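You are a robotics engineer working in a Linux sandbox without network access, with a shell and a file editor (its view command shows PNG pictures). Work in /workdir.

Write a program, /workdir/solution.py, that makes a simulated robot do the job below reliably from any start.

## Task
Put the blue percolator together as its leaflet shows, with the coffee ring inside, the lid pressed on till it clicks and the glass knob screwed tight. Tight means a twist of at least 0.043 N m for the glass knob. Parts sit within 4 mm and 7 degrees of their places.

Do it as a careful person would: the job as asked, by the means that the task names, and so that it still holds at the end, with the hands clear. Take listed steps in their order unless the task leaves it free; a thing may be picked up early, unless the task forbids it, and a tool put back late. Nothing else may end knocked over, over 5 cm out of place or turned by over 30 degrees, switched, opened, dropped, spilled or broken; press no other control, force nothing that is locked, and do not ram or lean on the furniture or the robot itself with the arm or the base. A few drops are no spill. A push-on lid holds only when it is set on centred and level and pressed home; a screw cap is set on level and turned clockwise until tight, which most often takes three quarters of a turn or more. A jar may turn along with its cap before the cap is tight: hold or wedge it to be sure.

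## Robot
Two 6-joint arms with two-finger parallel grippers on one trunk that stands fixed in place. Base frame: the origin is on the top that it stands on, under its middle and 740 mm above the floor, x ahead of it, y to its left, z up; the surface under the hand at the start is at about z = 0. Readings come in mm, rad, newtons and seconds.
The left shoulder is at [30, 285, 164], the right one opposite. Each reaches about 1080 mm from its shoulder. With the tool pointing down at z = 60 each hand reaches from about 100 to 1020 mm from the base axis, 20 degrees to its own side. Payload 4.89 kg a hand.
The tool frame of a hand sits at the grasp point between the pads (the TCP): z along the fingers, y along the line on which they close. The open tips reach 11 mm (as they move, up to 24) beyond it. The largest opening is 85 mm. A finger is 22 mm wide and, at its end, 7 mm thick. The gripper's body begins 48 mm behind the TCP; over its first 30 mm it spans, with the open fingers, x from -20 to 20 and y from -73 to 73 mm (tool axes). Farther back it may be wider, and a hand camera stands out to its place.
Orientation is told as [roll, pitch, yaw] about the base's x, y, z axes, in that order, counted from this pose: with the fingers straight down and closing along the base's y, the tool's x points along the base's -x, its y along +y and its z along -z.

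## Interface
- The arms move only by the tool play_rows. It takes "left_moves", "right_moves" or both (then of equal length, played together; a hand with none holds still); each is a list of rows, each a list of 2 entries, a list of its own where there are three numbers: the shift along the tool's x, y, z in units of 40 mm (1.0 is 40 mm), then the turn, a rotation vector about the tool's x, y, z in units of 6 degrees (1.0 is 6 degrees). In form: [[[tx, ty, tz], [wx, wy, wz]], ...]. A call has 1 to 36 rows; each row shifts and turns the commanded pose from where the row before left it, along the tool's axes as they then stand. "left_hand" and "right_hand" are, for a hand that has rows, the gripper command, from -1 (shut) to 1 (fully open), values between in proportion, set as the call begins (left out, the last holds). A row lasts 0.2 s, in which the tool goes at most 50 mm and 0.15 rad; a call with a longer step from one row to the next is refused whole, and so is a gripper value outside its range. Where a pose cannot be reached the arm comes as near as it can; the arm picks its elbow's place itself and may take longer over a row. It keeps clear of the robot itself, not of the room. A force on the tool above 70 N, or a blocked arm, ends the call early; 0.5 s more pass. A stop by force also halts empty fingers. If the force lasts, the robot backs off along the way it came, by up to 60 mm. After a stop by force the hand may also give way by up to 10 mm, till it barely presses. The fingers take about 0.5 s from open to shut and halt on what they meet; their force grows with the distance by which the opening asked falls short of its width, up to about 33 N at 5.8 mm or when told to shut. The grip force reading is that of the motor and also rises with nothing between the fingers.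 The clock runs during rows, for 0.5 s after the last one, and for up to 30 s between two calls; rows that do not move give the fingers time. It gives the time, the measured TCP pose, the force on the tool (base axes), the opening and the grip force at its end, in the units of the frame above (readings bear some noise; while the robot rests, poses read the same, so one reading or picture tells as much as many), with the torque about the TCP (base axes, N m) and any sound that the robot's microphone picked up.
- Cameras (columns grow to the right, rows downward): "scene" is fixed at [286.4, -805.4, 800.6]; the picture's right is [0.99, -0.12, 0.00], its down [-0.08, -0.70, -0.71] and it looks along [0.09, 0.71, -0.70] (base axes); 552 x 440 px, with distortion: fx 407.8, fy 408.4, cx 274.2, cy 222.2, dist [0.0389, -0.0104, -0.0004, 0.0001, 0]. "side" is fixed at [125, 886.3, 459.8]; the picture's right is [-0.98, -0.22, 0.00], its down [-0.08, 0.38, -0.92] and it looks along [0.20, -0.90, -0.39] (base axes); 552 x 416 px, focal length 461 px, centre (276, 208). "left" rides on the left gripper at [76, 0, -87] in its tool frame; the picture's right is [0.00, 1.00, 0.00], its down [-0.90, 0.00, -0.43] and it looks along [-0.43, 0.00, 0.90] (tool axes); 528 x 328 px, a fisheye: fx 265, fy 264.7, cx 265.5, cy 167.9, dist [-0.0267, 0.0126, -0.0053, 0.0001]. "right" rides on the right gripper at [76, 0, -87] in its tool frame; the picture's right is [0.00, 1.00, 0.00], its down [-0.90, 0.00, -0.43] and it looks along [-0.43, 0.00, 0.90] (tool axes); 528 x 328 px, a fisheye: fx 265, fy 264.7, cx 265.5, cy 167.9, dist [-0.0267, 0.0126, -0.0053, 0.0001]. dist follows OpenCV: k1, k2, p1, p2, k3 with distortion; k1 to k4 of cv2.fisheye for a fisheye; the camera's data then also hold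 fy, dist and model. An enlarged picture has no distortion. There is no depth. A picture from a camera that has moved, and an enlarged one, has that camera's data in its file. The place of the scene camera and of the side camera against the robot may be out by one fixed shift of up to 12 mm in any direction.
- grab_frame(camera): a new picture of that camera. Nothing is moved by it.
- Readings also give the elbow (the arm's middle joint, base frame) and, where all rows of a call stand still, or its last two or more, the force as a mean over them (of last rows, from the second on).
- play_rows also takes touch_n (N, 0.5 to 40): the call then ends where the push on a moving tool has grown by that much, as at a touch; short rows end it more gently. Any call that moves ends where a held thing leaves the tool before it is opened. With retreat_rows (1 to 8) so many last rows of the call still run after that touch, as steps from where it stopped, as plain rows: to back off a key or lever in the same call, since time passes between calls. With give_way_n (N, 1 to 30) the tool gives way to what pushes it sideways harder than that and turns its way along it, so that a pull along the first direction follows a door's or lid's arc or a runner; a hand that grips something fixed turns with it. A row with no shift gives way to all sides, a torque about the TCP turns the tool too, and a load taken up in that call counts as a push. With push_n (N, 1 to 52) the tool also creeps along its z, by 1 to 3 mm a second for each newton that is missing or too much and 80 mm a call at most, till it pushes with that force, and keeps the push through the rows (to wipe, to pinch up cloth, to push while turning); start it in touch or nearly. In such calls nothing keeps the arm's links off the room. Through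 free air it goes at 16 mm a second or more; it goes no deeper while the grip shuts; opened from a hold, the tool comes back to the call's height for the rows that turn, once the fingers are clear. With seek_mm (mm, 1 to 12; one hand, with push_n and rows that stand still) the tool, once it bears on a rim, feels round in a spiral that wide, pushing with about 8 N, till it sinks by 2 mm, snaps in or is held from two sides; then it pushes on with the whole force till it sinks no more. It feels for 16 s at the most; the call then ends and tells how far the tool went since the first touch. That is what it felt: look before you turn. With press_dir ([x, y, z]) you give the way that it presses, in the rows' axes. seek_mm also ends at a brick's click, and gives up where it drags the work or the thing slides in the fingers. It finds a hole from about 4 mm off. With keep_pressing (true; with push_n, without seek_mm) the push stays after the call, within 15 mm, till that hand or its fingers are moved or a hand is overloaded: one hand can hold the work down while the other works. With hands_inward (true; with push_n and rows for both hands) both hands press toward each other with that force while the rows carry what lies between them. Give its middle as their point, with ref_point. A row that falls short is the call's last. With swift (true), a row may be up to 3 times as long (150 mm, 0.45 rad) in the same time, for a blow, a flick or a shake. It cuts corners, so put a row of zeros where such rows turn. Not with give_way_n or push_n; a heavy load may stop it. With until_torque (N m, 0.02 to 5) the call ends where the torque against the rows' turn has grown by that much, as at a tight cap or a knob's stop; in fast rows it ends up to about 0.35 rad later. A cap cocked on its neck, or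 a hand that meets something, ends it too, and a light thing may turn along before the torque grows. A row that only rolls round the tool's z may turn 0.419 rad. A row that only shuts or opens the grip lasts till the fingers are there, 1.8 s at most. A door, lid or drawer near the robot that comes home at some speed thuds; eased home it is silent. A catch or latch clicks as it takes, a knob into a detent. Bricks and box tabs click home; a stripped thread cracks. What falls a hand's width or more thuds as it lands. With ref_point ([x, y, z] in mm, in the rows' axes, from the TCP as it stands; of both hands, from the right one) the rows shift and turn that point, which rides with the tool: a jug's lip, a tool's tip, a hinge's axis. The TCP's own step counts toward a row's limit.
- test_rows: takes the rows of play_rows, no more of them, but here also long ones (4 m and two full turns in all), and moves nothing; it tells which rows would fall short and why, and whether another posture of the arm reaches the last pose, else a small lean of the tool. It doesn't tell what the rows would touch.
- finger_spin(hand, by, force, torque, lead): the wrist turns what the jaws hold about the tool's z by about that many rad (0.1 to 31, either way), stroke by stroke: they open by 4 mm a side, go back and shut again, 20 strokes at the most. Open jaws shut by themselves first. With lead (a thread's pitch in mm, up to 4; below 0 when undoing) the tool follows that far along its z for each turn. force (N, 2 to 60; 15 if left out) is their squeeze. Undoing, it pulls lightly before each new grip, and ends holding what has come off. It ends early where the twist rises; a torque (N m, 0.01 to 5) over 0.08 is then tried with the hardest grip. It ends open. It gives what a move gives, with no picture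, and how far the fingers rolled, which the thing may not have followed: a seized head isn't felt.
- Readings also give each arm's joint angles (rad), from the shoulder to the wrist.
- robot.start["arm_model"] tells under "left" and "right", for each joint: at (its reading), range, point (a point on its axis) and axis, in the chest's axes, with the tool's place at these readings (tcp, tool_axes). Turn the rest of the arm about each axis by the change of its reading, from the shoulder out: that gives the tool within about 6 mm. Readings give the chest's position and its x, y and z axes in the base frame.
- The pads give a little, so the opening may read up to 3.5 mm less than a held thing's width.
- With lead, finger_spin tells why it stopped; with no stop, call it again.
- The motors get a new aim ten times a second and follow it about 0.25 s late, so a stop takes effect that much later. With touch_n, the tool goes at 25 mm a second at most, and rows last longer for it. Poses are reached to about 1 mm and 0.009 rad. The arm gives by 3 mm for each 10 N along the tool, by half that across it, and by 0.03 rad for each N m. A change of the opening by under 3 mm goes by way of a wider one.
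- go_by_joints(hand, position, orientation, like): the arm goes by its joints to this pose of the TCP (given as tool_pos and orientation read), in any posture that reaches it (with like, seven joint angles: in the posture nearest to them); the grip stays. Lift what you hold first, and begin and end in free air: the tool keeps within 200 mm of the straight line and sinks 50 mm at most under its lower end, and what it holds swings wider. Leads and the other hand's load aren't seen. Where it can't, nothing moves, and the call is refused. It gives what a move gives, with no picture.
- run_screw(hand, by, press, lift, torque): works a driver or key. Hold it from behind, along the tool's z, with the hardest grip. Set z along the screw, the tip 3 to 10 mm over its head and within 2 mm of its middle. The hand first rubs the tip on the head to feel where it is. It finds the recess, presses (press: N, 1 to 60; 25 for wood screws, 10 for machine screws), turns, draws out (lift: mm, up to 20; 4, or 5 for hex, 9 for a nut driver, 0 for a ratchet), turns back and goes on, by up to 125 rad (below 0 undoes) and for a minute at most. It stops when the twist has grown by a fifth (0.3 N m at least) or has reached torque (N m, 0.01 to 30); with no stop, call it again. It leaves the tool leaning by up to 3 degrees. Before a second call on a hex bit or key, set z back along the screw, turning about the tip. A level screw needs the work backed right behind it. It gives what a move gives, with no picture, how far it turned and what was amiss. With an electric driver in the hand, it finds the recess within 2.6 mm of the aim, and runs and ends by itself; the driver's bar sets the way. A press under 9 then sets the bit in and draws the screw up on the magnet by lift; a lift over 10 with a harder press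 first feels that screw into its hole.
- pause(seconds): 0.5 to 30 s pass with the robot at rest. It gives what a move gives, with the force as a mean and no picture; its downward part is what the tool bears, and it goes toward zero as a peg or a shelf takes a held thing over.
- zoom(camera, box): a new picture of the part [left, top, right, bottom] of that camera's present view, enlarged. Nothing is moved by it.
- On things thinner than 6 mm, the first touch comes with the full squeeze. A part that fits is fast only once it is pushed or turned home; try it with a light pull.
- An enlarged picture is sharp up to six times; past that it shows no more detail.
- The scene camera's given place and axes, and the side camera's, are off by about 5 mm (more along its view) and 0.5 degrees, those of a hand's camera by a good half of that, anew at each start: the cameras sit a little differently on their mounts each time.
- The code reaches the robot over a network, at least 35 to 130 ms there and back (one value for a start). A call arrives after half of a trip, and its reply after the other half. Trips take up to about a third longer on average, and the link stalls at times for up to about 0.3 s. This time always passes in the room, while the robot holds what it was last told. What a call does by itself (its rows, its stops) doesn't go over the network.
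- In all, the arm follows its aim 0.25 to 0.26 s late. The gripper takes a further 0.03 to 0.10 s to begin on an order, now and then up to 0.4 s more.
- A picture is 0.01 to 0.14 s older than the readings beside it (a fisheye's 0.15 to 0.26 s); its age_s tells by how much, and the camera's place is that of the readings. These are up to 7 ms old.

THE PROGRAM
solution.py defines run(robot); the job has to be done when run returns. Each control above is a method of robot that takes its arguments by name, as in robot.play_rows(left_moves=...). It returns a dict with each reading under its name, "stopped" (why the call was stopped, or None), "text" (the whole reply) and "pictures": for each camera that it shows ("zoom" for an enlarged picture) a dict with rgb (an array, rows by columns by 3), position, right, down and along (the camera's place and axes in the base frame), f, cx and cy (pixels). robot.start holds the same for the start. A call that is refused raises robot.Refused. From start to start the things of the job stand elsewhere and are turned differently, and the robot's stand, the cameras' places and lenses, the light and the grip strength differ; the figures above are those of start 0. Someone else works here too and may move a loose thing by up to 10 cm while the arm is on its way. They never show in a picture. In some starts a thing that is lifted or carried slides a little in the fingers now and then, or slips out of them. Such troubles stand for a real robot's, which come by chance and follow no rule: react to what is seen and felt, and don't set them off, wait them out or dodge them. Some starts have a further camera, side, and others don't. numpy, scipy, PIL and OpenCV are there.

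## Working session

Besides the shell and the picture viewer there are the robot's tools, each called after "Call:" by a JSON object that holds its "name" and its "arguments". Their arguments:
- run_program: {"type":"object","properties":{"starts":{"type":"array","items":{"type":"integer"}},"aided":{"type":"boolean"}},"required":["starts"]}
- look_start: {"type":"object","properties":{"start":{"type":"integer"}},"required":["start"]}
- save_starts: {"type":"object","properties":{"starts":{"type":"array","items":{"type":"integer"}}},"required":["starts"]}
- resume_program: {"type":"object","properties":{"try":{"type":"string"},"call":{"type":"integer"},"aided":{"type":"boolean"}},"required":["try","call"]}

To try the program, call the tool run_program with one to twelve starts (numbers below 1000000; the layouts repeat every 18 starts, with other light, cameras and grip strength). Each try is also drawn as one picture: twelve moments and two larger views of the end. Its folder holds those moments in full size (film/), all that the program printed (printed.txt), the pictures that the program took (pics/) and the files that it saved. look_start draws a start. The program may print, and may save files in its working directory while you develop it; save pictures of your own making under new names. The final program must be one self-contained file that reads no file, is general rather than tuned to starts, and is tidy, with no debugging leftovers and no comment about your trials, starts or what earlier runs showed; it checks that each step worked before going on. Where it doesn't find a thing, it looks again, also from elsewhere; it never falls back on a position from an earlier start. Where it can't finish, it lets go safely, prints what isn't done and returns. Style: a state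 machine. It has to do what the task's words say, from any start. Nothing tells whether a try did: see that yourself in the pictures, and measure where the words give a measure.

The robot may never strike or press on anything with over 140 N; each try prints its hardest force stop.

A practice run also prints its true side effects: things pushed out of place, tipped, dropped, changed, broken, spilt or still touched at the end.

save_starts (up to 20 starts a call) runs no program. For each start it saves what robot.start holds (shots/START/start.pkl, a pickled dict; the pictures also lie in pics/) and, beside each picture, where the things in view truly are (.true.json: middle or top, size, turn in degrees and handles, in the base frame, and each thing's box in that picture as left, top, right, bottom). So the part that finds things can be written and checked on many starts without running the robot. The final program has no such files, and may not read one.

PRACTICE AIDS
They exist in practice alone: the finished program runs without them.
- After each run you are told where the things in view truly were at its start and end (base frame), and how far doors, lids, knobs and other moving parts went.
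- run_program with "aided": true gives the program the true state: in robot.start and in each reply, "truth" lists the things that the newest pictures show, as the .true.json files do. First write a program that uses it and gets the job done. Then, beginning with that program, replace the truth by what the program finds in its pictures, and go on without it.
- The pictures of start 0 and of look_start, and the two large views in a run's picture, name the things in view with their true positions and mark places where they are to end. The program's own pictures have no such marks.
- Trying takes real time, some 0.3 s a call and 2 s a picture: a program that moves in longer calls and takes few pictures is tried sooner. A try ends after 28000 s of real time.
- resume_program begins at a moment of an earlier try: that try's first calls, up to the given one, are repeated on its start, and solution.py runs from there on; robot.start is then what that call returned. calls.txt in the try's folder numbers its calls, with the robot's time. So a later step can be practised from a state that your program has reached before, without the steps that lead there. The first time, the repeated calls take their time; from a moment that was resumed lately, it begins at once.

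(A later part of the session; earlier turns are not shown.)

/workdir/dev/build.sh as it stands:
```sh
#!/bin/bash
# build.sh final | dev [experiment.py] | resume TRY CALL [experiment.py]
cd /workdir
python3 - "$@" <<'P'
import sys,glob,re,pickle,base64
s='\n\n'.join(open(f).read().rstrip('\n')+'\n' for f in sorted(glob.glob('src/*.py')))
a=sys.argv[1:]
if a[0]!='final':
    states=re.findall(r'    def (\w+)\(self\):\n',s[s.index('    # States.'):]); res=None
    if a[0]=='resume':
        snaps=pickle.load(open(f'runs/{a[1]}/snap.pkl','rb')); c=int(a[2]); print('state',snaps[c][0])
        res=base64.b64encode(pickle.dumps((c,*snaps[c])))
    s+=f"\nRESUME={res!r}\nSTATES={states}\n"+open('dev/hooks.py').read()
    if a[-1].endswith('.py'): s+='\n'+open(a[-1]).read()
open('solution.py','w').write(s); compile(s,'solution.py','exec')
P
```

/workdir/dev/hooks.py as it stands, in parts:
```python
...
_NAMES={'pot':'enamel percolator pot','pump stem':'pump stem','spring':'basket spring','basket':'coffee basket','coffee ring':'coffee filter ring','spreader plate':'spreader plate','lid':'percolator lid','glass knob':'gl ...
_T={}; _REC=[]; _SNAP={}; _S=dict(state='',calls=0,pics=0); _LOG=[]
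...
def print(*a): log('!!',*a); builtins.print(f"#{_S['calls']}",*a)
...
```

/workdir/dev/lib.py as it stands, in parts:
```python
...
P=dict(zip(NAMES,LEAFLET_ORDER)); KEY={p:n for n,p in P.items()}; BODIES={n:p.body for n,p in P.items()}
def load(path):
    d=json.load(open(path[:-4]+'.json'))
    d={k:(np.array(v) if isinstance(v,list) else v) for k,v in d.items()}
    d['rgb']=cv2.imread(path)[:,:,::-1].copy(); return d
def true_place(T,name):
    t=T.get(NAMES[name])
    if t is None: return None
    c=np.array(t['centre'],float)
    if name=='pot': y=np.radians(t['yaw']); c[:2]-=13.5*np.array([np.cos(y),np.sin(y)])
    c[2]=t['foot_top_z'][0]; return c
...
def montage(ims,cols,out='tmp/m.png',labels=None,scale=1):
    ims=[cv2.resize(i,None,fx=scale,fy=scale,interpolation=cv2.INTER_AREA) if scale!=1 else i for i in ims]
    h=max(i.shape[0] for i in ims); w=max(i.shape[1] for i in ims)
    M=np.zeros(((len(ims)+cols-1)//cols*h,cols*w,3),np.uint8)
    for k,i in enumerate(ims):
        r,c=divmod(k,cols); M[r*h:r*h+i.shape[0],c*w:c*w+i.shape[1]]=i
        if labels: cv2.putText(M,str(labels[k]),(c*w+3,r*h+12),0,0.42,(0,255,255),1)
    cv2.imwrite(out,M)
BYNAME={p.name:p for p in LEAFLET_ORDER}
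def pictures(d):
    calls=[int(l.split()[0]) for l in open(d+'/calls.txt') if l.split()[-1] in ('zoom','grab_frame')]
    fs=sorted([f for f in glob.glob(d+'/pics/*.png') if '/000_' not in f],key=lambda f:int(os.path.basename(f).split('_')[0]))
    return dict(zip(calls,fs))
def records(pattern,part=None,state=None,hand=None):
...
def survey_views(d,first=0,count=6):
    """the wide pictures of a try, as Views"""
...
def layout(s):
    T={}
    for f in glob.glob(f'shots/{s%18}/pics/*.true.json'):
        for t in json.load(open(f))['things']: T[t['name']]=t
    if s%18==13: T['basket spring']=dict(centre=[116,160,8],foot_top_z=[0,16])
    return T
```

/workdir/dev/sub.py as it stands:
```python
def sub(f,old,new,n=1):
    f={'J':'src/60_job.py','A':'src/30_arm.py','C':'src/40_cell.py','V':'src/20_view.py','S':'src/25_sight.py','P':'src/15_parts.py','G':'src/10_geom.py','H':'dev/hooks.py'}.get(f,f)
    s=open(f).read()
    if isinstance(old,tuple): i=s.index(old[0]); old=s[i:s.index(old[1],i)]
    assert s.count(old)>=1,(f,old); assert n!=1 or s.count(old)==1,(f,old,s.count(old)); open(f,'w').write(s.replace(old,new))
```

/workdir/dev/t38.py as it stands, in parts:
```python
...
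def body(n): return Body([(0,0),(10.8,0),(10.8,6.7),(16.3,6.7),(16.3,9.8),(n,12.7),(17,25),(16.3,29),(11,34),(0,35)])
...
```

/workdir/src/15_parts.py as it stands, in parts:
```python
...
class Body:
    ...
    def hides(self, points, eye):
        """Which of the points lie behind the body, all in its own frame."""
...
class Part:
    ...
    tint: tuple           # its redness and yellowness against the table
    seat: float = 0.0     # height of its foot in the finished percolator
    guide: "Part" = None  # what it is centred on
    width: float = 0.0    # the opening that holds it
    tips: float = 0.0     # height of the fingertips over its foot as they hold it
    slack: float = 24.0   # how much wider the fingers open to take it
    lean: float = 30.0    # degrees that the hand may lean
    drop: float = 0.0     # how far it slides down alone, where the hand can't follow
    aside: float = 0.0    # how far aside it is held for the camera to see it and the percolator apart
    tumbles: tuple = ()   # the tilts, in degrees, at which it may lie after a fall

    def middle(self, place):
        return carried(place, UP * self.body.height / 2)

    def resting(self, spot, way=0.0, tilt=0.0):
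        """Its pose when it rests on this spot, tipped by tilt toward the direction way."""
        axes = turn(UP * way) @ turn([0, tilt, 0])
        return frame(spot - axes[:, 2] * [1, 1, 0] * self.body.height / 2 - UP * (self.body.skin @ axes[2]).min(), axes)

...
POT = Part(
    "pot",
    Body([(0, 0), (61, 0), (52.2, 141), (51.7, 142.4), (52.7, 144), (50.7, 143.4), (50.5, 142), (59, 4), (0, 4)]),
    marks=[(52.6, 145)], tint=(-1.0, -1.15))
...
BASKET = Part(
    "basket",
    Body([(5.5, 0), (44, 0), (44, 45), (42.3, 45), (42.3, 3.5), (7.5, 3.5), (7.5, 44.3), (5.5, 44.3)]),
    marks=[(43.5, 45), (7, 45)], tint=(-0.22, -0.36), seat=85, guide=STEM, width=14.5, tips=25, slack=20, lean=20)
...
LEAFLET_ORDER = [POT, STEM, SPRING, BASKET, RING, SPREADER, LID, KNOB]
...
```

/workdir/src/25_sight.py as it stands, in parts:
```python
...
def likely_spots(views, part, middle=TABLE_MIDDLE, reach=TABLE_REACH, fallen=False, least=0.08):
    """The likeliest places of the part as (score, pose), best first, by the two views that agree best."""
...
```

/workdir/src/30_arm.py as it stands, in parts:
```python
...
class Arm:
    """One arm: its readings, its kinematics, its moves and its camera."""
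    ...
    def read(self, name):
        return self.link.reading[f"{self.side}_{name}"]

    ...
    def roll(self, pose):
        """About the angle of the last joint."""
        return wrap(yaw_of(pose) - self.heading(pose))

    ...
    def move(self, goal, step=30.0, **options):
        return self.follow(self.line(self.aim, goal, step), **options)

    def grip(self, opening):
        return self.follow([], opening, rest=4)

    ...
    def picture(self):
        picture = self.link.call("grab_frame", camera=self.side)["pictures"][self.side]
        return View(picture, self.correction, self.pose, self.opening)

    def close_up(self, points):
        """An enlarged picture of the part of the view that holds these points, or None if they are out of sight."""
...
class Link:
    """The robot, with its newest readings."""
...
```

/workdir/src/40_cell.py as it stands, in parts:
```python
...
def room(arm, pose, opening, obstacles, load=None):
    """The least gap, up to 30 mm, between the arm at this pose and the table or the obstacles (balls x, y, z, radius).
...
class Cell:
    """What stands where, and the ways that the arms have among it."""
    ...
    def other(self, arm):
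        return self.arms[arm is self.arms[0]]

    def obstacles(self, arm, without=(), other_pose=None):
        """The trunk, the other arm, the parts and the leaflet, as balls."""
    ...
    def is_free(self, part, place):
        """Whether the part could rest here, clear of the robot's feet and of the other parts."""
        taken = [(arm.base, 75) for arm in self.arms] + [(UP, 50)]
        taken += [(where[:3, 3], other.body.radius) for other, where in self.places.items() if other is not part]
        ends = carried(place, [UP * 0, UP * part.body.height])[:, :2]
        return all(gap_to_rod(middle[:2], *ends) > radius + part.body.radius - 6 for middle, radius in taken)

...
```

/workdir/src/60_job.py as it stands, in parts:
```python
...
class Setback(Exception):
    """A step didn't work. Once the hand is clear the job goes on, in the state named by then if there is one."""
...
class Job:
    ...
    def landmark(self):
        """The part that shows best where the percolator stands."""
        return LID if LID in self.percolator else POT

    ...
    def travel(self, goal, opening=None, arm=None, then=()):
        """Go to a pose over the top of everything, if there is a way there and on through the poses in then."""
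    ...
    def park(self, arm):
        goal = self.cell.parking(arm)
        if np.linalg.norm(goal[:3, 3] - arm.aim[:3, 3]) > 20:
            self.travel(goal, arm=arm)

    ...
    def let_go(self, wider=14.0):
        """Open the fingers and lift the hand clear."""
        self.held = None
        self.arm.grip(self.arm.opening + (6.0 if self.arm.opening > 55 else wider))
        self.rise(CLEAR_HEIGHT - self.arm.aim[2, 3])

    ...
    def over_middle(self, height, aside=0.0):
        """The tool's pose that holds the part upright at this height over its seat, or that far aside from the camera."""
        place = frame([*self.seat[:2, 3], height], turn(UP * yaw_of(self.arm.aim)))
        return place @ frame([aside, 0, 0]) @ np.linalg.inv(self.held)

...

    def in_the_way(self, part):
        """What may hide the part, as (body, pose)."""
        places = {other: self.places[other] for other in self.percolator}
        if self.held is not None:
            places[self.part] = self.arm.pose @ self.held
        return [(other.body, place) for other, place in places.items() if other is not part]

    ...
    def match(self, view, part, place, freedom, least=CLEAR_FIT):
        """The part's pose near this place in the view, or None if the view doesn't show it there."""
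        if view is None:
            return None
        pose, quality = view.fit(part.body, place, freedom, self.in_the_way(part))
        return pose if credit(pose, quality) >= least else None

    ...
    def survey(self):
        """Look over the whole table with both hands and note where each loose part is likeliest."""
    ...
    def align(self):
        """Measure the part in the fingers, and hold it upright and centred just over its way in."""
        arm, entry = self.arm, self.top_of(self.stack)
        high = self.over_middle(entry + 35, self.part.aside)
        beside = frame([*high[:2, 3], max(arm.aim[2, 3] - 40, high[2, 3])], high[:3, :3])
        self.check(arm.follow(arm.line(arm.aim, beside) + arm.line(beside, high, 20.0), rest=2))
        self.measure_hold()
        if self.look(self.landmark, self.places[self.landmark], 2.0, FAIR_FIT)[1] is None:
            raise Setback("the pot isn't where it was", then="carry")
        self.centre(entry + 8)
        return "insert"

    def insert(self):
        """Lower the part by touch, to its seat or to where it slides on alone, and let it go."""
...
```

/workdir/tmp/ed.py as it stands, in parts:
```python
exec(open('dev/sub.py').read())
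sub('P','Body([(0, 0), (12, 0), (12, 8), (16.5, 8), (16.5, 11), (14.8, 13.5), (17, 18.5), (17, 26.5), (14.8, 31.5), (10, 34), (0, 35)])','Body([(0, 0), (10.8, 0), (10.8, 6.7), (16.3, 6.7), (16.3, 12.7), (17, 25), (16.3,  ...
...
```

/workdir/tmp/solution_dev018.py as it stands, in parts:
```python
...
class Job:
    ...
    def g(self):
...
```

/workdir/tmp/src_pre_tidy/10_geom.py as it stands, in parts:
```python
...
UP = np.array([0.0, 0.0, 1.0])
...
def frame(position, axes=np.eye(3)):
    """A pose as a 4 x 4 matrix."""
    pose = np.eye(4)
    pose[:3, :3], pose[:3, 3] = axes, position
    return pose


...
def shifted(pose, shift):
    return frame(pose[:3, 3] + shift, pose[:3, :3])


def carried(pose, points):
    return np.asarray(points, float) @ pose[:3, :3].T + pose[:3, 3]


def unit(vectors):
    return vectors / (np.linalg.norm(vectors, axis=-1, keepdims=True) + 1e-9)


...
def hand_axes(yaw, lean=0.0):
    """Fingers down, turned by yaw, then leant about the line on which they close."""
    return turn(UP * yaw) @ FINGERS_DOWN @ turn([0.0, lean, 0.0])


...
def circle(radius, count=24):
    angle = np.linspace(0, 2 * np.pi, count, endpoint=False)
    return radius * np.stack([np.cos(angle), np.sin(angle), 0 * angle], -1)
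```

```bash
cd /workdir && python3 - <<'E'
exec(open('dev/sub.py').read())
sub('J','''    def in_the_way(self, part):''','''    def rim_in_sight(self, pose):
        """The share of the landmark's rim that the camera would see past the held part, with the tool at this pose."""
        radius, height = self.landmark.marks[0]
        rim = carried(np.linalg.inv(pose @ self.held) @ self.places[self.landmark], circle(radius, 48) + UP * height)
        return 1 - self.part.body.hides(rim, (np.linalg.inv(self.held) @ self.arm.mount)[:3, 3]).mean()

    def in_the_way(self, part):''')
sub('J','''        high = self.over_middle(entry + 35, self.part.aside)
''','''        for aside in self.part.aside + np.arange(0, 60, 10):
            high = self.over_middle(entry + 35, aside)
            if self.rim_in_sight(high) > 0.35:
                break
''')
sub('J','''raise Setback("the pot isn't where it was", then="carry")''','''raise Setback("the pot doesn't show below it")''')
sub('P','# how far aside it is held for the camera to see it and the percolator apart','# how far aside, at least, it is held for the camera to see it and the percolator apart')
E
cat > dev/e_wheel.py <<'E'
def before(j,state):
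    if state=='choose' and not _S.get('began'):
        _S['began']=1; LEAFLET_ORDER[:]=[POT,BASKET]
    if state=='carry':
        arm,part=j.arm,j.part; rng=np.random.default_rng(int(j.link.reading['t']*10)); ob=j.cell.obstacles(arm)
        for _ in range(1500):
            spot=np.array([rng.uniform(180,480),rng.uniform(-350,350),0])
            place=shifted(part.resting(spot,rng.uniform(0,6.3),np.radians(80)*rng.choice([-1,1])),UP*3); pose=place@np.linalg.inv(j.held)
            if j.cell.is_free(part,place) and abs(arm.roll(pose))<2.5 and room(arm,pose,40,ob)>8 and room(arm,shifted(pose,place[:3,2]*50),40,ob)>8 and j.travel(pose): break
        else: print('no way'); return 'end'
        j.held=None; arm.grip(part.width+16); arm.move(shifted(arm.aim,place[:3,2]*50),10,rest=5); j.let_go(); arm.picture(); t=_T[_NAMES[part.name]]
        print(part.name,'tipped',spot.round(),'->',t)
        axis=unit(place[:3,2]*[1,1,0]); out=[]
        j.homes.insert(0,spot); j.spots={}; j.surveys=0
        first=_S['calls']; j.survey(); out.append(('survey',first,_S['calls'],dict(_T)))
        j.places[part]=lying=part.resting(np.array([*_T[_NAMES[part.name]]['centre'][:2],0]),np.arctan2(axis[1],axis[0]),np.pi/2)
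        j.park(j.cell.other(arm)); mid=part.middle(lying); yaw=np.arctan2(axis[1],axis[0])
        for d,y,kind in [(d,yaw+np.pi/2,'side') for d in (0,150,-150,220,-220)]+[(110,yaw+np.pi,'face'),(-110,yaw,'face')]:
            for more in (0,np.pi)[:2 if kind=='side' else 1]:
                pose=frame(mid+d*axis+UP*185,hand_axes(y+more))
                if abs(arm.roll(pose))<2.6 and j.travel(pose,85):
                    v=j.close_up(part,lying,25)
                    if v is not None:
                        _REC.append(dict(call=v.lens['call'],state='wheel',kind=kind,d=d,part=part.name,hand=False,cam=v.pose,tool=v.tool,opening=v.opening,place=lying,pose=lying,thing=_T[_NAMES[part.name]],side=arm.side,others=[]))
                    break
        pickle.dump(out,open('surveys.pkl','wb'))
        return 'end'
E
dev/build.sh dev dev/e_wheel.py
```

```text
(no output)
```

Call:
{"name": "run_program", "arguments": {"starts": [72,73,74,75,76,77,78,79], "aided": true}}

```text
start 72: the program ran to its end; ended at 197 s after 103 calls; force stops 0; side effects: none; picture: runs/045_start72/film.png
truly, at the start (base frame, mm): enamel percolator pot middle [411.0, -202.0, 73.0], turned -178.0 degrees; pump stem middle [212.0, 64.0, 80.0], turned 154.0 degrees; basket spring middle [320.0, 429.0, 8.0], turned 142.0 degrees; coffee basket middle [353.0, -59.0, 23.0], turned -22.0 degrees; coffee filter ring middle [403.0, 212.0, 13.0], turned -110.0 degrees; spreader plate middle [216.0, -85.0, 9.0], turned 114.0 degrees; percolator lid middle [353.0, -435.0, 18.0], turned -64.0 degrees; glass knob middle [117.0, -252.0, 18.0], turned -83.0 degrees; percolator leaflet middle [633.0, 45.0, 133.0], turned -92.0 degrees
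truly, at the end (base frame, mm): enamel percolator pot middle [411.0, -202.0, 73.0], turned -178.0 degrees; pump stem middle [212.0, 64.0, 80.0], turned 154.0 degrees; basket spring middle [320.0, 429.0, 8.0], turned 142.0 degrees; coffee basket middle [298.0, 225.0, 44.0], turned 16.0 degrees; coffee filter ring middle [403.0, 212.0, 13.0], turned -110.0 degrees; spreader plate middle [216.0, -85.0, 9.0], turned 114.0 degrees; percolator lid middle [353.0, -435.0, 18.0], turned -64.0 degrees; glass knob middle [117.0, -252.0, 18.0], turned -83.0 degrees; short log middle [308.0, -850.0, 10.0], turned -91.0 degrees; short log middle [252.0, -850.0, 10.0], turned -89.0 degrees; short log middle [196.0, -850.0, 10.0], turned -92.0 degrees; long log middle [308.0, -1000.0, 10.0], turned -91.0 degrees; long log middle [252.0, -1000.0, 10.0], turned -89.0 degrees; short log middle [140.0, -850.0, 10.0], turned -88.0 degrees
#63 basket tipped [293. 240.   0.] -> {'name': 'coffee basket', 'centre': [298.0, 225.0, 44.0], 'size': [88.0, 88.0, 45.0], 'yaw': 16.0, 'tilt': 90, 'foot_top_z': [-14.0, 103.0]}
sounds  calls 103 pics 28 real 341

start 73: the program ran to its end; ended at 193 s after 106 calls; force stops 0; side effects: none; picture: runs/045_start73/film.png
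truly, at the start (base frame, mm): enamel percolator pot middle [376.0, 129.0, 73.0], turned 113.0 degrees; pump stem middle [250.0, 395.0, 80.0], turned -64.0 degrees; basket spring middle [188.0, 131.0, 8.0], turned 122.0 degrees; coffee basket middle [493.0, 464.0, 23.0], turned 51.0 degrees; coffee filter ring middle [147.0, 244.0, 13.0], turned 51.0 degrees; spreader plate middle [143.0, -244.0, 9.0], turned -98.0 degrees; percolator lid middle [414.0, -300.0, 18.0], turned -23.0 degrees; glass knob middle [325.0, -66.0, 18.0], turned 165.0 degrees; percolator leaflet middle [640.0, 120.0, 133.0], turned -93.0 degrees
truly, at the end (base frame, mm): enamel percolator pot middle [376.0, 129.0, 73.0], turned 113.0 degrees; pump stem middle [250.0, 395.0, 80.0], turned -64.0 degrees; basket spring middle [188.0, 131.0, 8.0], turned 122.0 degrees; coffee basket middle [405.0, 346.0, 44.0], turned 144.0 degrees; coffee filter ring middle [147.0, 244.0, 13.0], turned 51.0 degrees; spreader plate middle [143.0, -244.0, 9.0], turned -98.0 degrees; percolator lid middle [414.0, -300.0, 18.0], turned -23.0 degrees; glass knob middle [325.0, -66.0, 18.0], turned 165.0 degrees; percolator leaflet middle [640.0, 120.0, 133.0], turned -93.0 degrees; short log middle [308.0, -750.0, 10.0], turned -91.0 degrees; long log middle [308.0, -900.0, 10.0], turned -91.0 degrees; short log middle [252.0, -750.0, 10.0], turned -89.0 degrees; long log middle [252.0, -900.0, 10.0], turned -89.0 degrees; short log middle [196.0, -750.0, 10.0], turned -92.0 degrees; long log middle [196.0, -900.0, 10.0], turned -92.0 degrees
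#63 basket tipped [400. 336.   0.] -> {'name': 'coffee basket', 'centre': [405.0, 346.0, 44.0], 'size': [88.0, 88.0, 45.0], 'yaw': 144.0, 'tilt': 90, 'foot_top_z': [-12.0, 101.0]}
sounds  calls 106 pics 29 real 318

start 74: the program ran to its end; ended at 181 s after 114 calls; force stops 0; side effects: none; picture: runs/045_start74/film.png
truly, at the start (base frame, mm): enamel percolator pot middle [271.0, -50.0, 73.0], turned 162.0 degrees; pump stem middle [247.0, 361.0, 80.0], turned -48.0 degrees; basket spring middle [201.0, 181.0, 8.0], turned -125.0 degrees; coffee basket middle [387.0, 326.0, 23.0], turned 77.0 degrees; coffee filter ring middle [382.0, 151.0, 13.0], turned 12.0 degrees; spreader plate middle [228.0, -311.0, 9.0], turned 111.0 degrees; percolator lid middle [323.0, -491.0, 18.0], turned 167.0 degrees; glass knob middle [431.0, -86.0, 18.0], turned -20.0 degrees; percolator leaflet middle [630.0, 30.0, 133.0], turned -94.0 degrees
truly, at the end (base frame, mm): enamel percolator pot middle [271.0, -50.0, 73.0], turned 162.0 degrees; pump stem middle [247.0, 361.0, 80.0], turned -48.0 degrees; basket spring middle [201.0, 181.0, 8.0], turned -125.0 degrees; coffee basket middle [387.0, 326.0, 23.0], turned 77.0 degrees; coffee filter ring middle [382.0, 151.0, 13.0], turned 12.0 degrees; spreader plate middle [228.0, -311.0, 9.0], turned 111.0 degrees; percolator lid middle [323.0, -491.0, 18.0], turned 167.0 degrees; glass knob middle [431.0, -86.0, 18.0], turned -20.0 degrees; burner cap middle [440.0, 760.0, 8.0], turned -90.0 degrees; red knob middle [355.0, 760.0, 14.0], turned -40.0 degrees; small grate middle [440.0, 890.0, 21.0], turned -88.0 degrees
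#111 Not done: basket. The basket: it isn't to be found where a hand can take it.
sounds  calls 114 pics 39 real 333

start 75: the program ran to its end; ended at 190 s after 102 calls; force stops 0; side effects: none; picture: runs/045_start75/film.png
truly, at the start (base frame, mm): enamel percolator pot middle [257.0, -40.0, 73.0], turned -88.0 degrees; pump stem middle [474.0, 356.0, 80.0], turned -22.0 degrees; basket spring middle [244.0, 89.0, 8.0], turned -62.0 degrees; coffee basket middle [422.0, 170.0, 23.0], turned -31.0 degrees; coffee filter ring middle [72.0, 216.0, 13.0], turned 100.0 degrees; spreader plate middle [410.0, -277.0, 9.0], turned -107.0 degrees; percolator lid middle [194.0, -249.0, 18.0], turned -90.0 degrees; glass knob middle [360.0, -134.0, 18.0], turned -79.0 degrees; percolator leaflet middle [640.0, -18.0, 133.0], turned -89.0 degrees
truly, at the end (base frame, mm): enamel percolator pot middle [257.0, -40.0, 73.0], turned -88.0 degrees; pump stem middle [474.0, 356.0, 80.0], turned -22.0 degrees; basket spring middle [244.0, 89.0, 8.0], turned -62.0 degrees; coffee basket middle [314.0, 308.0, 44.0], turned -142.0 degrees; coffee filter ring middle [72.0, 216.0, 13.0], turned 100.0 degrees; spreader plate middle [410.0, -277.0, 9.0], turned -107.0 degrees; percolator lid middle [194.0, -249.0, 18.0], turned -90.0 degrees; glass knob middle [360.0, -134.0, 18.0], turned -79.0 degrees; short log middle [308.0, -850.0, 10.0], turned -91.0 degrees; short log middle [252.0, -850.0, 10.0], turned -89.0 degrees; short log middle [196.0, -850.0, 10.0], turned -92.0 degrees; red knob middle [270.0, 760.0, 14.0], turned -155.0 degrees; long log middle [308.0, -1000.0, 10.0], turned -91.0 degrees; red knob middle [355.0, 760.0, 14.0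], turned -40.0 degrees; long log middle [252.0, -1000.0, 10.0], turned -89.0 degrees; short log middle [140.0, -850.0, 10.0], turned -88.0 degrees
#65 basket tipped [305. 318.   0.] -> {'name': 'coffee basket', 'centre': [314.0, 308.0, 44.0], 'size': [88.0, 88.0, 45.0], 'yaw': -142.0, 'tilt': 90, 'foot_top_z': [-14.0, 102.0]}
sounds  calls 102 pics 27 real 312

start 76: the program ran to its end; ended at 100 s after 55 calls; force stops 0; side effects: perc basket is still touched; picture: runs/045_start76/film.png
truly, at the start (base frame, mm): enamel percolator pot middle [169.0, -66.0, 73.0], turned -13.0 degrees; pump stem middle [224.0, 128.0, 80.0], turned -48.0 degrees; basket spring middle [394.0, 254.0, 8.0], turned -121.0 degrees; coffee basket middle [252.0, 303.0, 23.0], turned 28.0 degrees; coffee filter ring middle [343.0, 80.0, 13.0], turned -128.0 degrees; spreader plate middle [199.0, -273.0, 9.0], turned -6.0 degrees; percolator lid middle [336.0, -298.0, 18.0], turned -79.0 degrees; glass knob middle [320.0, -107.0, 18.0], turned 57.0 degrees; percolator leaflet middle [599.0, -25.0, 133.0], turned -90.0 degrees
truly, at the end (base frame, mm): enamel percolator pot middle [169.0, -66.0, 73.0], turned -13.0 degrees; pump stem middle [224.0, 128.0, 80.0], turned -48.0 degrees; basket spring middle [394.0, 254.0, 8.0], turned -121.0 degrees; coffee basket middle [252.0, 302.0, 47.0], turned 24.0 degrees; coffee filter ring middle [343.0, 80.0, 13.0], turned -128.0 degrees; spreader plate middle [199.0, -273.0, 9.0], turned -6.0 degrees; percolator lid middle [336.0, -298.0, 18.0], turned -79.0 degrees; glass knob middle [320.0, -107.0, 18.0], turned 57.0 degrees; short log middle [258.0, -850.0, 10.0], turned -91.0 degrees; short log middle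 [202.0, -850.0, 10.0], turned -89.0 degrees; long log middle [258.0, -1000.0, 10.0], turned -91.0 degrees; short log middle [146.0, -850.0, 10.0], turned -92.0 degrees
#55 no way
sounds  calls 55 pics 15 real 202

start 77: the program ran to its end; ended at 202 s after 107 calls; force stops 0; side effects: none; picture: runs/045_start77/film.png
truly, at the start (base frame, mm): enamel percolator pot middle [300.0, -12.0, 73.0], turned -94.0 degrees; pump stem middle [131.0, 80.0, 80.0], turned 89.0 degrees; basket spring middle [159.0, -14.0, 8.0], turned 40.0 degrees; coffee basket middle [422.0, 217.0, 23.0], turned -43.0 degrees; coffee filter ring middle [231.0, 250.0, 13.0], turned -44.0 degrees; spreader plate middle [435.0, 0.0, 9.0], turned 97.0 degrees; percolator lid middle [340.0, -202.0, 18.0], turned 114.0 degrees; glass knob middle [158.0, -145.0, 18.0], turned -158.0 degrees; percolator leaflet middle [599.0, 25.0, 133.0], turned -90.0 degrees
truly, at the end (base frame, mm): enamel percolator pot middle [300.0, -12.0, 73.0], turned -94.0 degrees; pump stem middle [131.0, 80.0, 80.0], turned 89.0 degrees; basket spring middle [159.0, -14.0, 8.0], turned 40.0 degrees; coffee basket middle [392.0, 337.0, 44.0], turned 0.0 degrees; coffee filter ring middle [231.0, 250.0, 13.0], turned -44.0 degrees; spreader plate middle [435.0, 0.0, 9.0], turned 97.0 degrees; percolator lid middle [340.0, -202.0, 18.0], turned 114.0 degrees; glass knob middle [158.0, -145.0, 18.0], turned -158.0 degrees; percolator leaflet middle [599.0, 25.0, 133.0], turned -90.0 degrees; short log middle [258.0, -800.0, 10.0], turned -91.0 degrees; short log middle [202.0, -800.0, 10.0], turned -89.0 degrees; long log middle [258.0, -950.0, 10.0], turned -91.0 degrees; long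 log middle [202.0, -950.0, 10.0], turned -89.0 degrees; short log middle [146.0, -800.0, 10.0], turned -92.0 degrees
#64 basket tipped [399. 326.   0.] -> {'name': 'coffee basket', 'centre': [392.0, 337.0, 44.0], 'size': [88.0, 88.0, 45.0], 'yaw': 0.0, 'tilt': 90, 'foot_top_z': [-17.0, 105.0]}
sounds  calls 107 pics 29 real 331

start 78: the program ran to its end; ended at 206 s after 106 calls; force stops 0; side effects: none; picture: runs/045_start78/film.png
truly, at the start (base frame, mm): enamel percolator pot middle [200.0, -130.0, 73.0], turned 6.0 degrees; pump stem middle [323.0, 170.0, 80.0], turned -87.0 degrees; basket spring middle [195.0, 199.0, 8.0], turned 25.0 degrees; coffee basket middle [450.0, 130.0, 23.0], turned -162.0 degrees; coffee filter ring middle [356.0, 279.0, 13.0], turned -170.0 degrees; spreader plate middle [179.0, 98.0, 9.0], turned 65.0 degrees; percolator lid middle [455.0, -248.0, 18.0], turned -53.0 degrees; glass knob middle [325.0, 38.0, 18.0], turned -65.0 degrees; percolator leaflet middle [649.0, 75.0, 133.0], turned -90.0 degrees
truly, at the end (base frame, mm): enamel percolator pot middle [200.0, -130.0, 73.0], turned 6.0 degrees; pump stem middle [323.0, 170.0, 80.0], turned -87.0 degrees; basket spring middle [195.0, 199.0, 8.0], turned 25.0 degrees; coffee basket middle [263.0, 252.0, 44.0], turned -19.0 degrees; coffee filter ring middle [356.0, 279.0, 13.0], turned -170.0 degrees; spreader plate middle [179.0, 98.0, 9.0], turned 65.0 degrees; percolator lid middle [455.0, -248.0, 18.0], turned -53.0 degrees; glass knob middle [325.0, 38.0, 18.0], turned -65.0 degrees; short log middle [308.0, -750.0, 10.0], turned -91.0 degrees; long log middle [308.0, -900.0, 10.0], turned -91.0 degrees; short log middle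 [252.0, -750.0, 10.0], turned -89.0 degrees; long log middle [252.0, -900.0, 10.0], turned -89.0 degrees; short log middle [196.0, -750.0, 10.0], turned -92.0 degrees; long log middle [196.0, -900.0, 10.0], turned -92.0 degrees; percolator leaflet middle [649.0, 75.0, 133.0], turned -90.0 degrees
#62 basket tipped [263. 240.   0.] -> {'name': 'coffee basket', 'centre': [263.0, 252.0, 44.0], 'size': [88.0, 88.0, 45.0], 'yaw': -19.0, 'tilt': 90, 'foot_top_z': [-16.0, 104.0]}
sounds  calls 106 pics 29 real 352

start 79: the program ran to its end; ended at 188 s after 107 calls; force stops 0; side effects: none; picture: runs/045_start79/film.png
truly, at the start (base frame, mm): enamel percolator pot middle [306.0, -114.0, 73.0], turned -9.0 degrees; pump stem middle [104.0, 106.0, 80.0], turned -99.0 degrees; basket spring middle [312.0, 0.0, 8.0], turned 58.0 degrees; coffee basket middle [93.0, 248.0, 23.0], turned -105.0 degrees; coffee filter ring middle [279.0, 83.0, 13.0], turned 138.0 degrees; spreader plate middle [-22.0, -243.0, 9.0], turned -54.0 degrees; percolator lid middle [218.0, -448.0, 18.0], turned -63.0 degrees; glass knob middle [200.0, -289.0, 18.0], turned -99.0 degrees; percolator leaflet middle [534.0, -101.0, 133.0], turned -87.0 degrees
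truly, at the end (base frame, mm): enamel percolator pot middle [306.0, -114.0, 73.0], turned -9.0 degrees; pump stem middle [104.0, 106.0, 80.0], turned -99.0 degrees; basket spring middle [312.0, 0.0, 8.0], turned 58.0 degrees; coffee basket middle [352.0, -273.0, 23.0], turned 65.0 degrees; coffee filter ring middle [279.0, 83.0, 13.0], turned 138.0 degrees; spreader plate middle [-22.0, -243.0, 9.0], turned -54.0 degrees; percolator lid middle [218.0, -448.0, 18.0], turned -63.0 degrees; glass knob middle [200.0, -289.0, 18.0], turned -99.0 degrees; percolator leaflet middle [534.0, -101.0, 133.0], turned -87.0 degrees; small grate middle [340.0, 890.0, 21.0], turned -88.0 degrees; burner cap middle [340.0, 760.0, 8.0], turned -90.0 degrees; red knob middle [255.0, 760.0, 14.0], turned -40.0 degrees; small grate middle [170.0, 890.0, 21.0], turned -92.0 degrees; red knob middle [170.0, 760.0, 14.0], turned -155.0 degrees
#64 basket tipped [ 348. -287.    0.] -> {'name': 'coffee basket', 'centre': [352.0, -273.0, 23.0], 'size': [88.0, 88.0, 45.0], 'yaw': 65.0, 'tilt': 0, 'foot_top_z': [0.0, 45.0]}
sounds  calls 107 pics 29 real 331
```

```bash
cd /workdir && cut -c1-170 runs/045_start74/log.txt | sed -n 1,70p; python3 - <<'E'
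exec(open('dev/lib.py').read())
R=records('045*',state=['wheel'])
R=[r for r in R if r['thing']['tilt']==90]
print(len(R))
montage([cv2.imread(r['file']) for r in R],7,'tmp/v.png',[f"{r['run'][-2:]} {r['kind']} {r['d']}" for r in R],0.42)
E
```

```text
#0 t=0 survey pump stem
    pot [282. -56.] [0.46, 0.09] true [284. -54.   0.] tilt 0 (162, 162.0)
    pump stem [244. 360.] [0.36, 0.14, 0.13] true [247. 361.   0.] tilt 0 
    spring [198. 178.] [0.36, 0.3, 0.24] true [201. 181.   0.] tilt 0 
    basket [ 238. -284.] [0.4, 0.38, 0.15] true [387. 326.   0.] tilt 0 
    coffee ring [380. 148.] [0.44, 0.12, 0.1] true [382. 151.   0.] tilt 0 
    spreader plate [384. 322.] [0.37, 0.17, 0.15] true [ 228. -311.    0.] tilt 0 
    lid [ 318. -492.] [0.52, 0.08] true [ 323. -491.    0.] tilt 0 
    glass knob [428. -88.] [0.59, 0.13, 0.11] true [431. -86.   0.] tilt 0 
    cpu 20
#22 t=24 choose pump stem
#24 t=48 calibrate basket
   #27 fit pot q=0.68 moved=[5.2, 2.6, -3.5] tilt=0.0 err=[3.4, 0.8, -3.5] true tilt 0
   #30 fit pot q=0.67 moved=[-2.7, 1.4, -4.6] tilt=0.0 err=[0.7, 2.2, -4.6] true tilt 0
   #33 fit pot q=0.58 moved=[-2.3, -2.5, -3.3] tilt=0.0 err=[-1.6, -0.3, -3.3] true tilt 0
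   #36 fit pot q=0.67 moved=[1.0, -1.4, -4.0] tilt=0.0 err=[-0.6, -1.7, -4.0] true tilt 0
   #39 fit pot q=0.63 moved=[0.8, -1.5, -3.5] tilt=0.0 err=[0.2, -3.2, -3.5] true tilt 0
   #42 fit pot q=0.69 moved=[3.0, 1.4, -3.9] tilt=0.0 err=[3.2, -1.8, -3.9] true tilt 0
   correction [-3.59  3.29 -2.25] [-0.03  0.42 -0.22] misfit 0.091
   #43 fit pot q=0.63 moved=[-2.4, 1.6, 0.0] tilt=0.0 err=[0.9, -0.2, 0.0] true tilt 0
#43 t=72 choose basket
    right lean 10 roll -0.0
#45 t=80 find basket
   #46 fit basket q=0.05 NO moved=[1.6, 1.5, 0.0] tilt=0.0 err=[-147.4, -608.5, 0.0] true tilt 0
   #48 fit basket q=0.21 NO moved=[1.1, 0.7, 0.0] tilt=0.0 err=[-159.9, -635.3, 0.0] true tilt 0
#48 t=80 look_elsewhere basket
#48 t=80 survey basket
    pot [284. -56.] [0.44] true [284. -54.   0.] tilt 0 (159, 162.0)
    basket [ 230. -316.] [0.28, 0.28, 0.16] true [387. 326.   0.] tilt 0 
#76 t=120 choose basket
    right lean 10 roll 0.8
#78 t=130 find basket
   #79 fit basket q=0.19 NO moved=[-1.5, 0.0, 0.0] tilt=0.0 err=[-158.5, -642.0, 0.0] true tilt 0
   #81 fit basket q=0.19 NO moved=[-1.6, 0.0, 0.0] tilt=0.0 err=[-158.6, -642.0, 0.0] true tilt 0
   #82 fit basket q=0.01 NO moved=[3.6, 2.3, 0.0] tilt=0.0 err=[-323.4, -519.7, 0.0] true tilt 0
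#82 t=130 look_elsewhere basket
#82 t=130 survey basket
    pot [284. -60.] [0.34] true [284. -54.   0.] tilt 0 (156, 162.0)
    basket [ 234. -304.] [0.33, 0.19, 0.14] true [387. 326.   0.] tilt 0 
#104 t=165 choose basket
    right lean 10 roll 0.5
#106 t=173 find basket
   #107 fit basket q=0.22 NO moved=[-6.0, -11.3, 0.0] tilt=0.0 err=[-159.0, -641.3, 0.0] true tilt 0
   #109 fit basket q=0.22 NO moved=[0.0, -1.3, 0.0] tilt=0.0 err=[-159.0, -641.3, 0.0] true tilt 0
   #110 fit basket q=0.00 NO moved=[2.5, 2.0, 0.0] tilt=0.0 err=[-320.5, -538.0, 0.0] true tilt 0
   #111 fit basket q=0.05 NO moved=[4.0, -1.5, 0.0] tilt=0.0 err=[-207.0, -657.5, 0.0] true tilt 0
#111 t=173 look_elsewhere basket
#111 t=173 survey basket
    pot [284. -60.] [0.34] true [284. -54.   0.] tilt 0 (156, 162.0)
    basket None [] true [387. 326.   0.] tilt 0 
#111 t=173 give_up basket
!! Not done: basket. The basket: it isn't to be found where a hand can take it.
#111 t=173 finish basket
32
```

View /workdir/tmp/v.png

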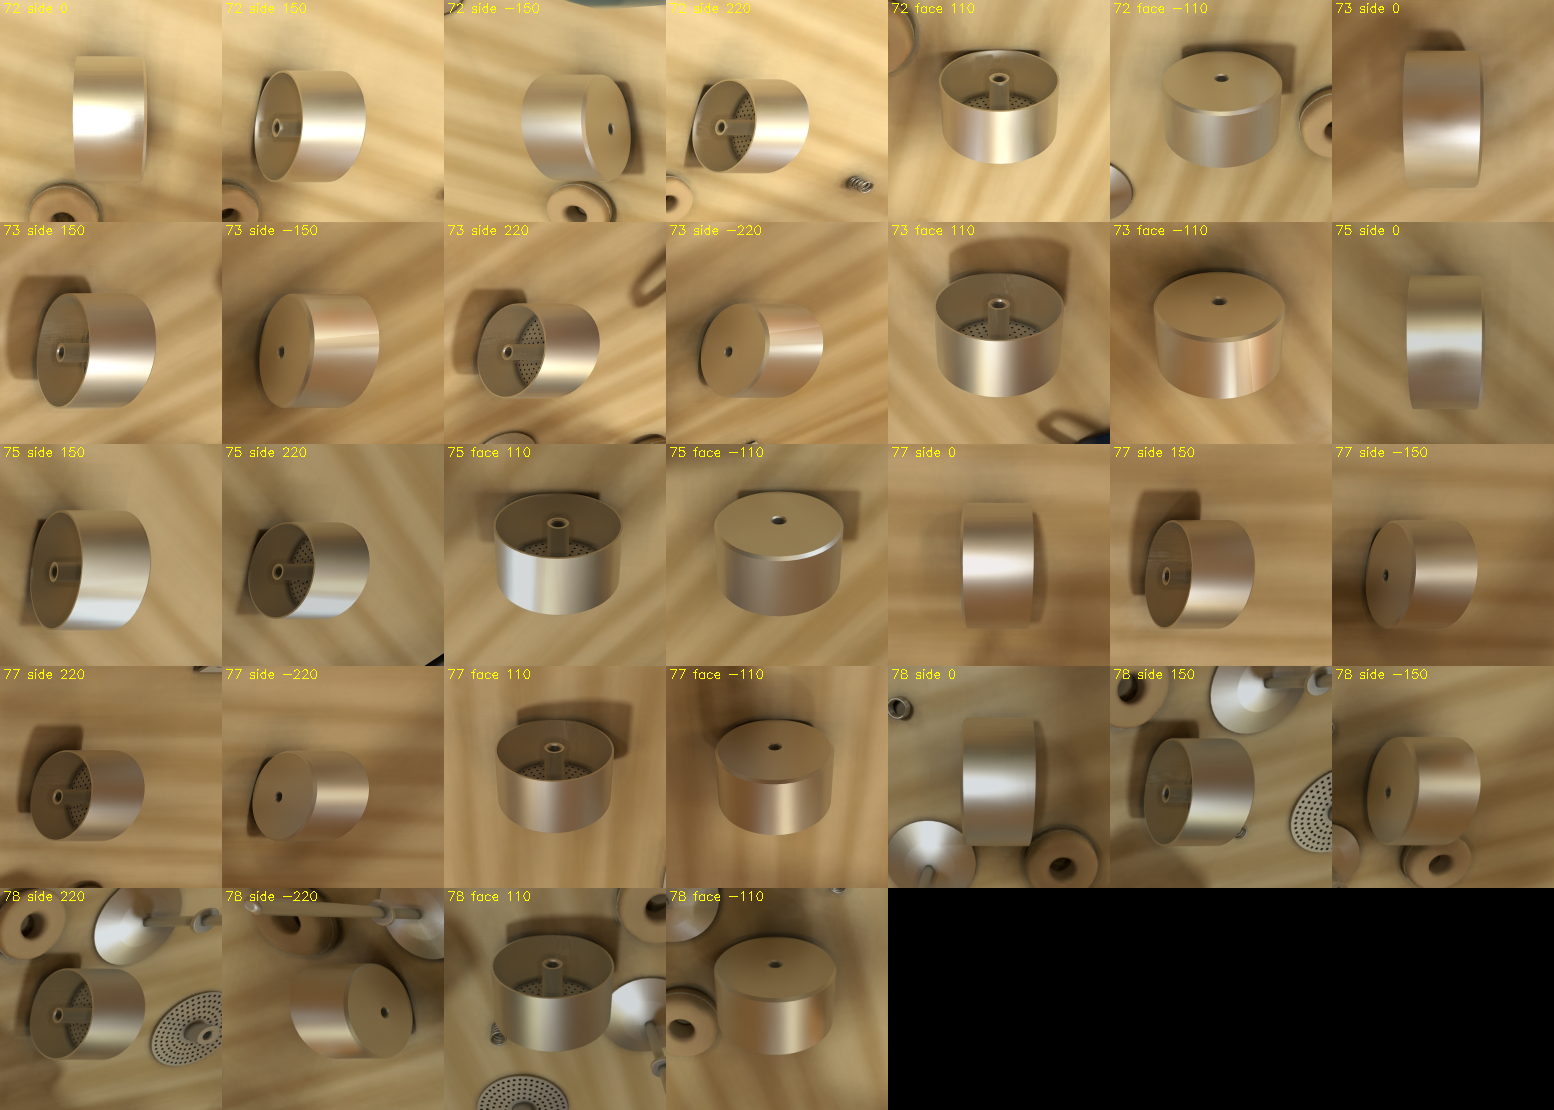

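```bash
cd /workdir && python3 - <<'E'
import glob,re,numpy as np
n=0;bad=[]
for f in sorted(glob.glob('runs/0[2-4]*/log.txt')):
    L=open(f).read().split('\n')
    if not L[0].startswith('#0 t=0 survey'): continue
    ok=False
    for l in L[1:9]:
        m=re.match(r'\s+([a-z ]+) (None|\[.*?\]) (\[.*?\]) true \[(.*?)\]',l)
        if not m: continue
        ok=True
        t=np.array(m[4].split(),float)[:2]
        e=999 if m[2]=='None' else np.linalg.norm(np.array(m[2][1:-1].split(),float)-t)
        if e>20: bad.append((f[5:-8],m[1],round(e),m[3]))
    n+=ok
print(n)
for b in bad: print(*b)
E
grep -n "survey\|look_else" runs/040_start74/log.txt | head
```

```text
94
021_start37 basket 20 [0.31, 0.21, 0.18]
032_start70 basket 703 [0.43, 0.34, 0.14]
032_start70 spreader plate 752 [0.41, 0.13, 0.13]
040_start74 basket 628 [0.4, 0.38, 0.15]
040_start74 spreader plate 652 [0.39, 0.17, 0.14]
045_start74 basket 628 [0.4, 0.38, 0.15]
045_start74 spreader plate 652 [0.37, 0.17, 0.15]
1:#0 t=0 survey pump stem
77:#138 t=217 look_elsewhere basket
78:#138 t=217 survey basket
```

```bash
cd /workdir && cat dev/t5.py | head -50; python3 - <<'E'
exec(open('dev/lib.py').read())
V=survey_views('runs/045_start74')
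montage([np.ascontiguousarray(v.lens['rgb'][:,:,::-1]) for v in V],3,'tmp/v.png')
E
```

```text
from lib import *
class R: pass
for s in range(18):
    r=R(); r.start=pickle.load(open(f'shots/{s}/start.pkl','rb')); T={}
    for f in glob.glob(f'shots/{s}/pics/*.true.json'):
        for t in json.load(open(f))['things']: T[t['name']]=t
    if s==13: T['basket spring']=dict(centre=[116,160,8],foot_top_z=[0,16])
    link=Link(r); arms=[Arm(link,'left'),Arm(link,'right')]; cell=Cell(arms)
    for n,p in P.items(): cell.places[p]=frame(true_place(T,n),turn(UP*np.radians(T[NAMES[n]]['yaw'] if n=='pot' else 0)))
    arm=None; out=[]; t0=time.time()
    for p in LEAFLET_ORDER[1:]:
        g=list(islice(cell.grasps(p,cell.places[p],arm),10))
        if not g: out.append(KEY[p]+' NONE'); del cell.places[p]; continue
        arm,pose=g[0]; arm.calibrated=True
        ob=cell.obstacles(arm,[p],cell.parking(cell.other(arm)))
        gap=min(room(arm,shifted(pose,UP*z),p.width+p.slack,ob) for z in (0,50,100,150,210))
        lean=np.degrees(np.arcsin(pose[2,0]))
        out.append(f"{KEY[p][:4]} {arm.side[0]}{'' if abs(lean)<1 else ' L%d'%round(lean)} g{gap:.0f} r{np.hypot(*(arm.wrist(pose)-arm.base)[:2]):.0f}"+('' if len(g)==10 else f' N{len(g)}'))
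        del cell.places[p]
    print(s,' | '.join(out),round(time.time()-t0))
```

View /workdir/tmp/v.png

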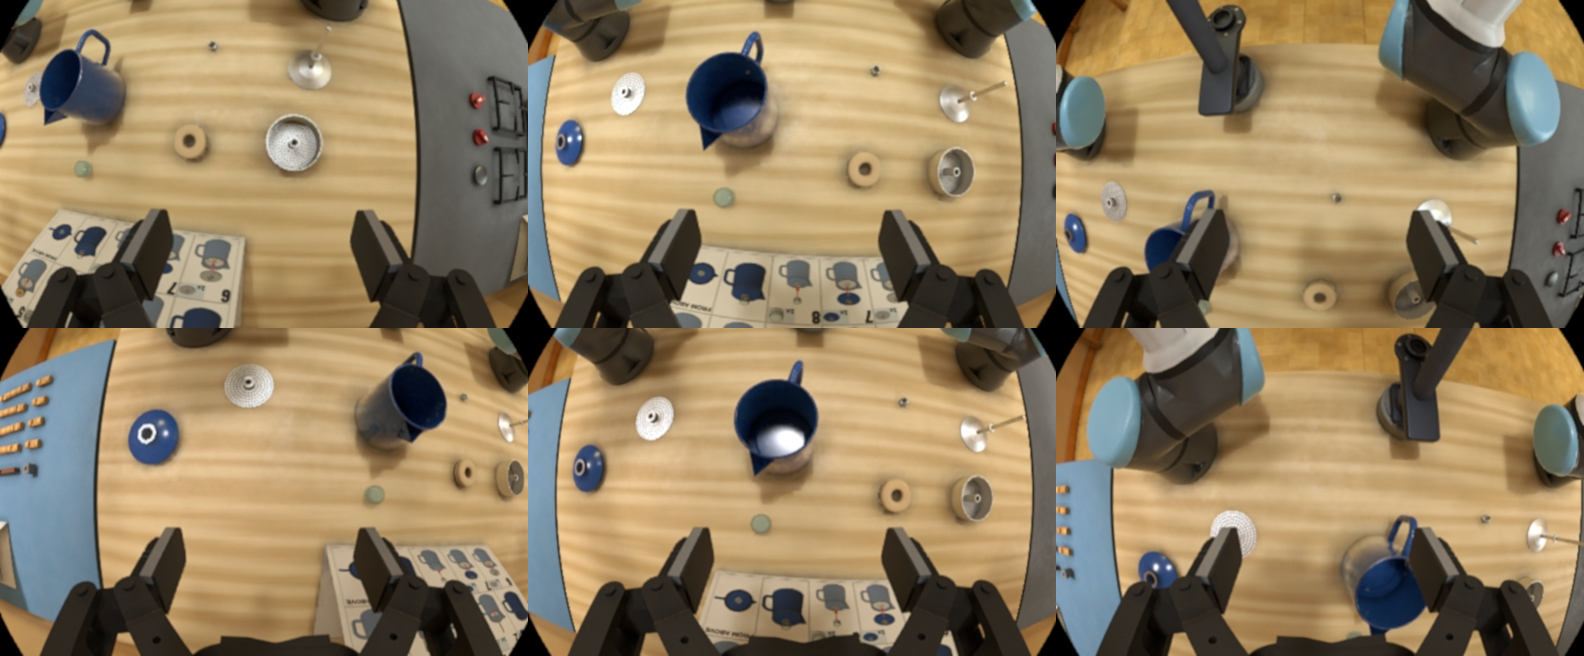

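```bash
cd /workdir && nproc; cat > dev/t51.py <<'E'
exec(open('dev/lib.py').read())
import re
from multiprocessing import Pool
cv2.setNumThreads(1)
def one(d):
    V=survey_views(d)
    return d,{p.name:likely_spots(V,p) for p in LEAFLET_ORDER}
seen={}
for d in sorted(glob.glob('runs/0[234]*_start*')):
    if int(d[5:8])<21 or not os.path.exists(d+'/calls.txt'): continue
    if os.path.exists(d+'/log.txt') and not open(d+'/log.txt').read().startswith('#0 t=0 survey'): continue
    fs=[f for c,f in sorted(pictures(d).items())][:6]
    if len(fs)==6 and not any('zoom' in f for f in fs): seen[int(d.split('start')[1])]=d
print(len(seen))
with Pool(os.cpu_count()) as p: pickle.dump(dict(p.map(one,list(seen.values()))),open('tmp/spots.pkl','wb'))
E
time python3 dev/t51.py; for s in 72 73 75 77 78; do grep -A3 "survey basket" runs/045_start$s/log.txt | grep " basket [[N]"; done
```

```text
2
54
    basket [ 570. -114.] [0.32, 0.15, 0.13] true [298. 225. -14.] tilt 90 
    basket [578. -36.] [0.29, 0.2, 0.12] true [405. 346. -12.] tilt 90 
    basket [560. -40.] [0.3, 0.14, 0.13] true [314. 308. -14.] tilt 90 
    basket [520.   4.] [0.34, 0.15, 0.1] true [392. 337. -17.] tilt 90 
    basket [592. -84.] [0.33, 0.16, 0.15] true [263. 252. -16.] tilt 90 
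real	9m8.216s
user	15m15.974s
sys	1m32.833s
```

```bash
cd /workdir; cat > dev/t52.py <<'E'
exec(open('dev/lib.py').read())
S=pickle.load(open('tmp/spots.pkl','rb'))
class R: start=pickle.load(open('shots/0/start.pkl','rb'))
link=Link(R); arms=[Arm(link,'left'),Arm(link,'right')]
def greedy(spots,cell):
    for _,part,spot in sorted([(s,p,w) for p in spots for s,w in spots[p]],key=lambda g:-g[0]):
        if part not in cell.places and cell.is_free(part,spot): cell.places[part]=spot
def lead(sp):
    s=[x for x,_ in sp]+[0,0]; return s[0]-s[1]
def regret(spots,cell):
    for part in sorted(spots,key=lambda p:-lead(spots[p])):
        for _,spot in spots[part]:
            if cell.is_free(part,spot): cell.places[part]=spot; break
def dyn(spots,cell):
    left=dict(spots)
    while left:
        left={p:[(s,w) for s,w in l if cell.is_free(p,w)] for p,l in left.items()}
        p=max(left,key=lambda p:lead(left[p])); l=left.pop(p)
        if l: cell.places[p]=l[0][1]
for f in (greedy,regret,dyn):
    bad=[]
    for d,sp in S.items():
        s=int(d.split('start')[1]); T=layout(s); cell=Cell(arms); f({BYNAME[n]:v for n,v in sp.items()},cell)
        for n,p in P.items():
            t=true_place(T,n)
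            if t is None: continue
            e=np.linalg.norm(cell.places[p][:2,3]-t[:2]) if p in cell.places else 999
            if e>20: bad.append((d[5:],n,round(e),[round(float(x),2) for x,_ in sp[p.name][:3]]))
    print(f.__name__,len(S),bad)
E
python3 dev/t52.py
```

```text
greedy 54 [('021_start37', 'basket', 20, [0.31, 0.21, 0.18]), ('032_start70', 'basket', 703, [0.43, 0.34, 0.14]), ('032_start70', 'spreader', 752, [0.41, 0.13, 0.13]), ('045_start74', 'basket', 628, [0.4, 0.38, 0.15]), ('045_start74', 'spreader', 652, [0.37, 0.17, 0.15]), ('044_start88', 'basket', 696, [0.39, 0.35, 0.14]), ('044_start88', 'spreader', 759, [0.34, 0.15, 0.13])]
regret 54 [('021_start37', 'basket', 20, [0.31, 0.21, 0.18])]
dyn 54 [('021_start37', 'basket', 20, [0.31, 0.21, 0.18]), ('024_start47', 'spring', 47, [0.21, 0.2, 0.18]), ('024_start47', 'ring', 147, [0.15, 0.15, 0.11])]
```

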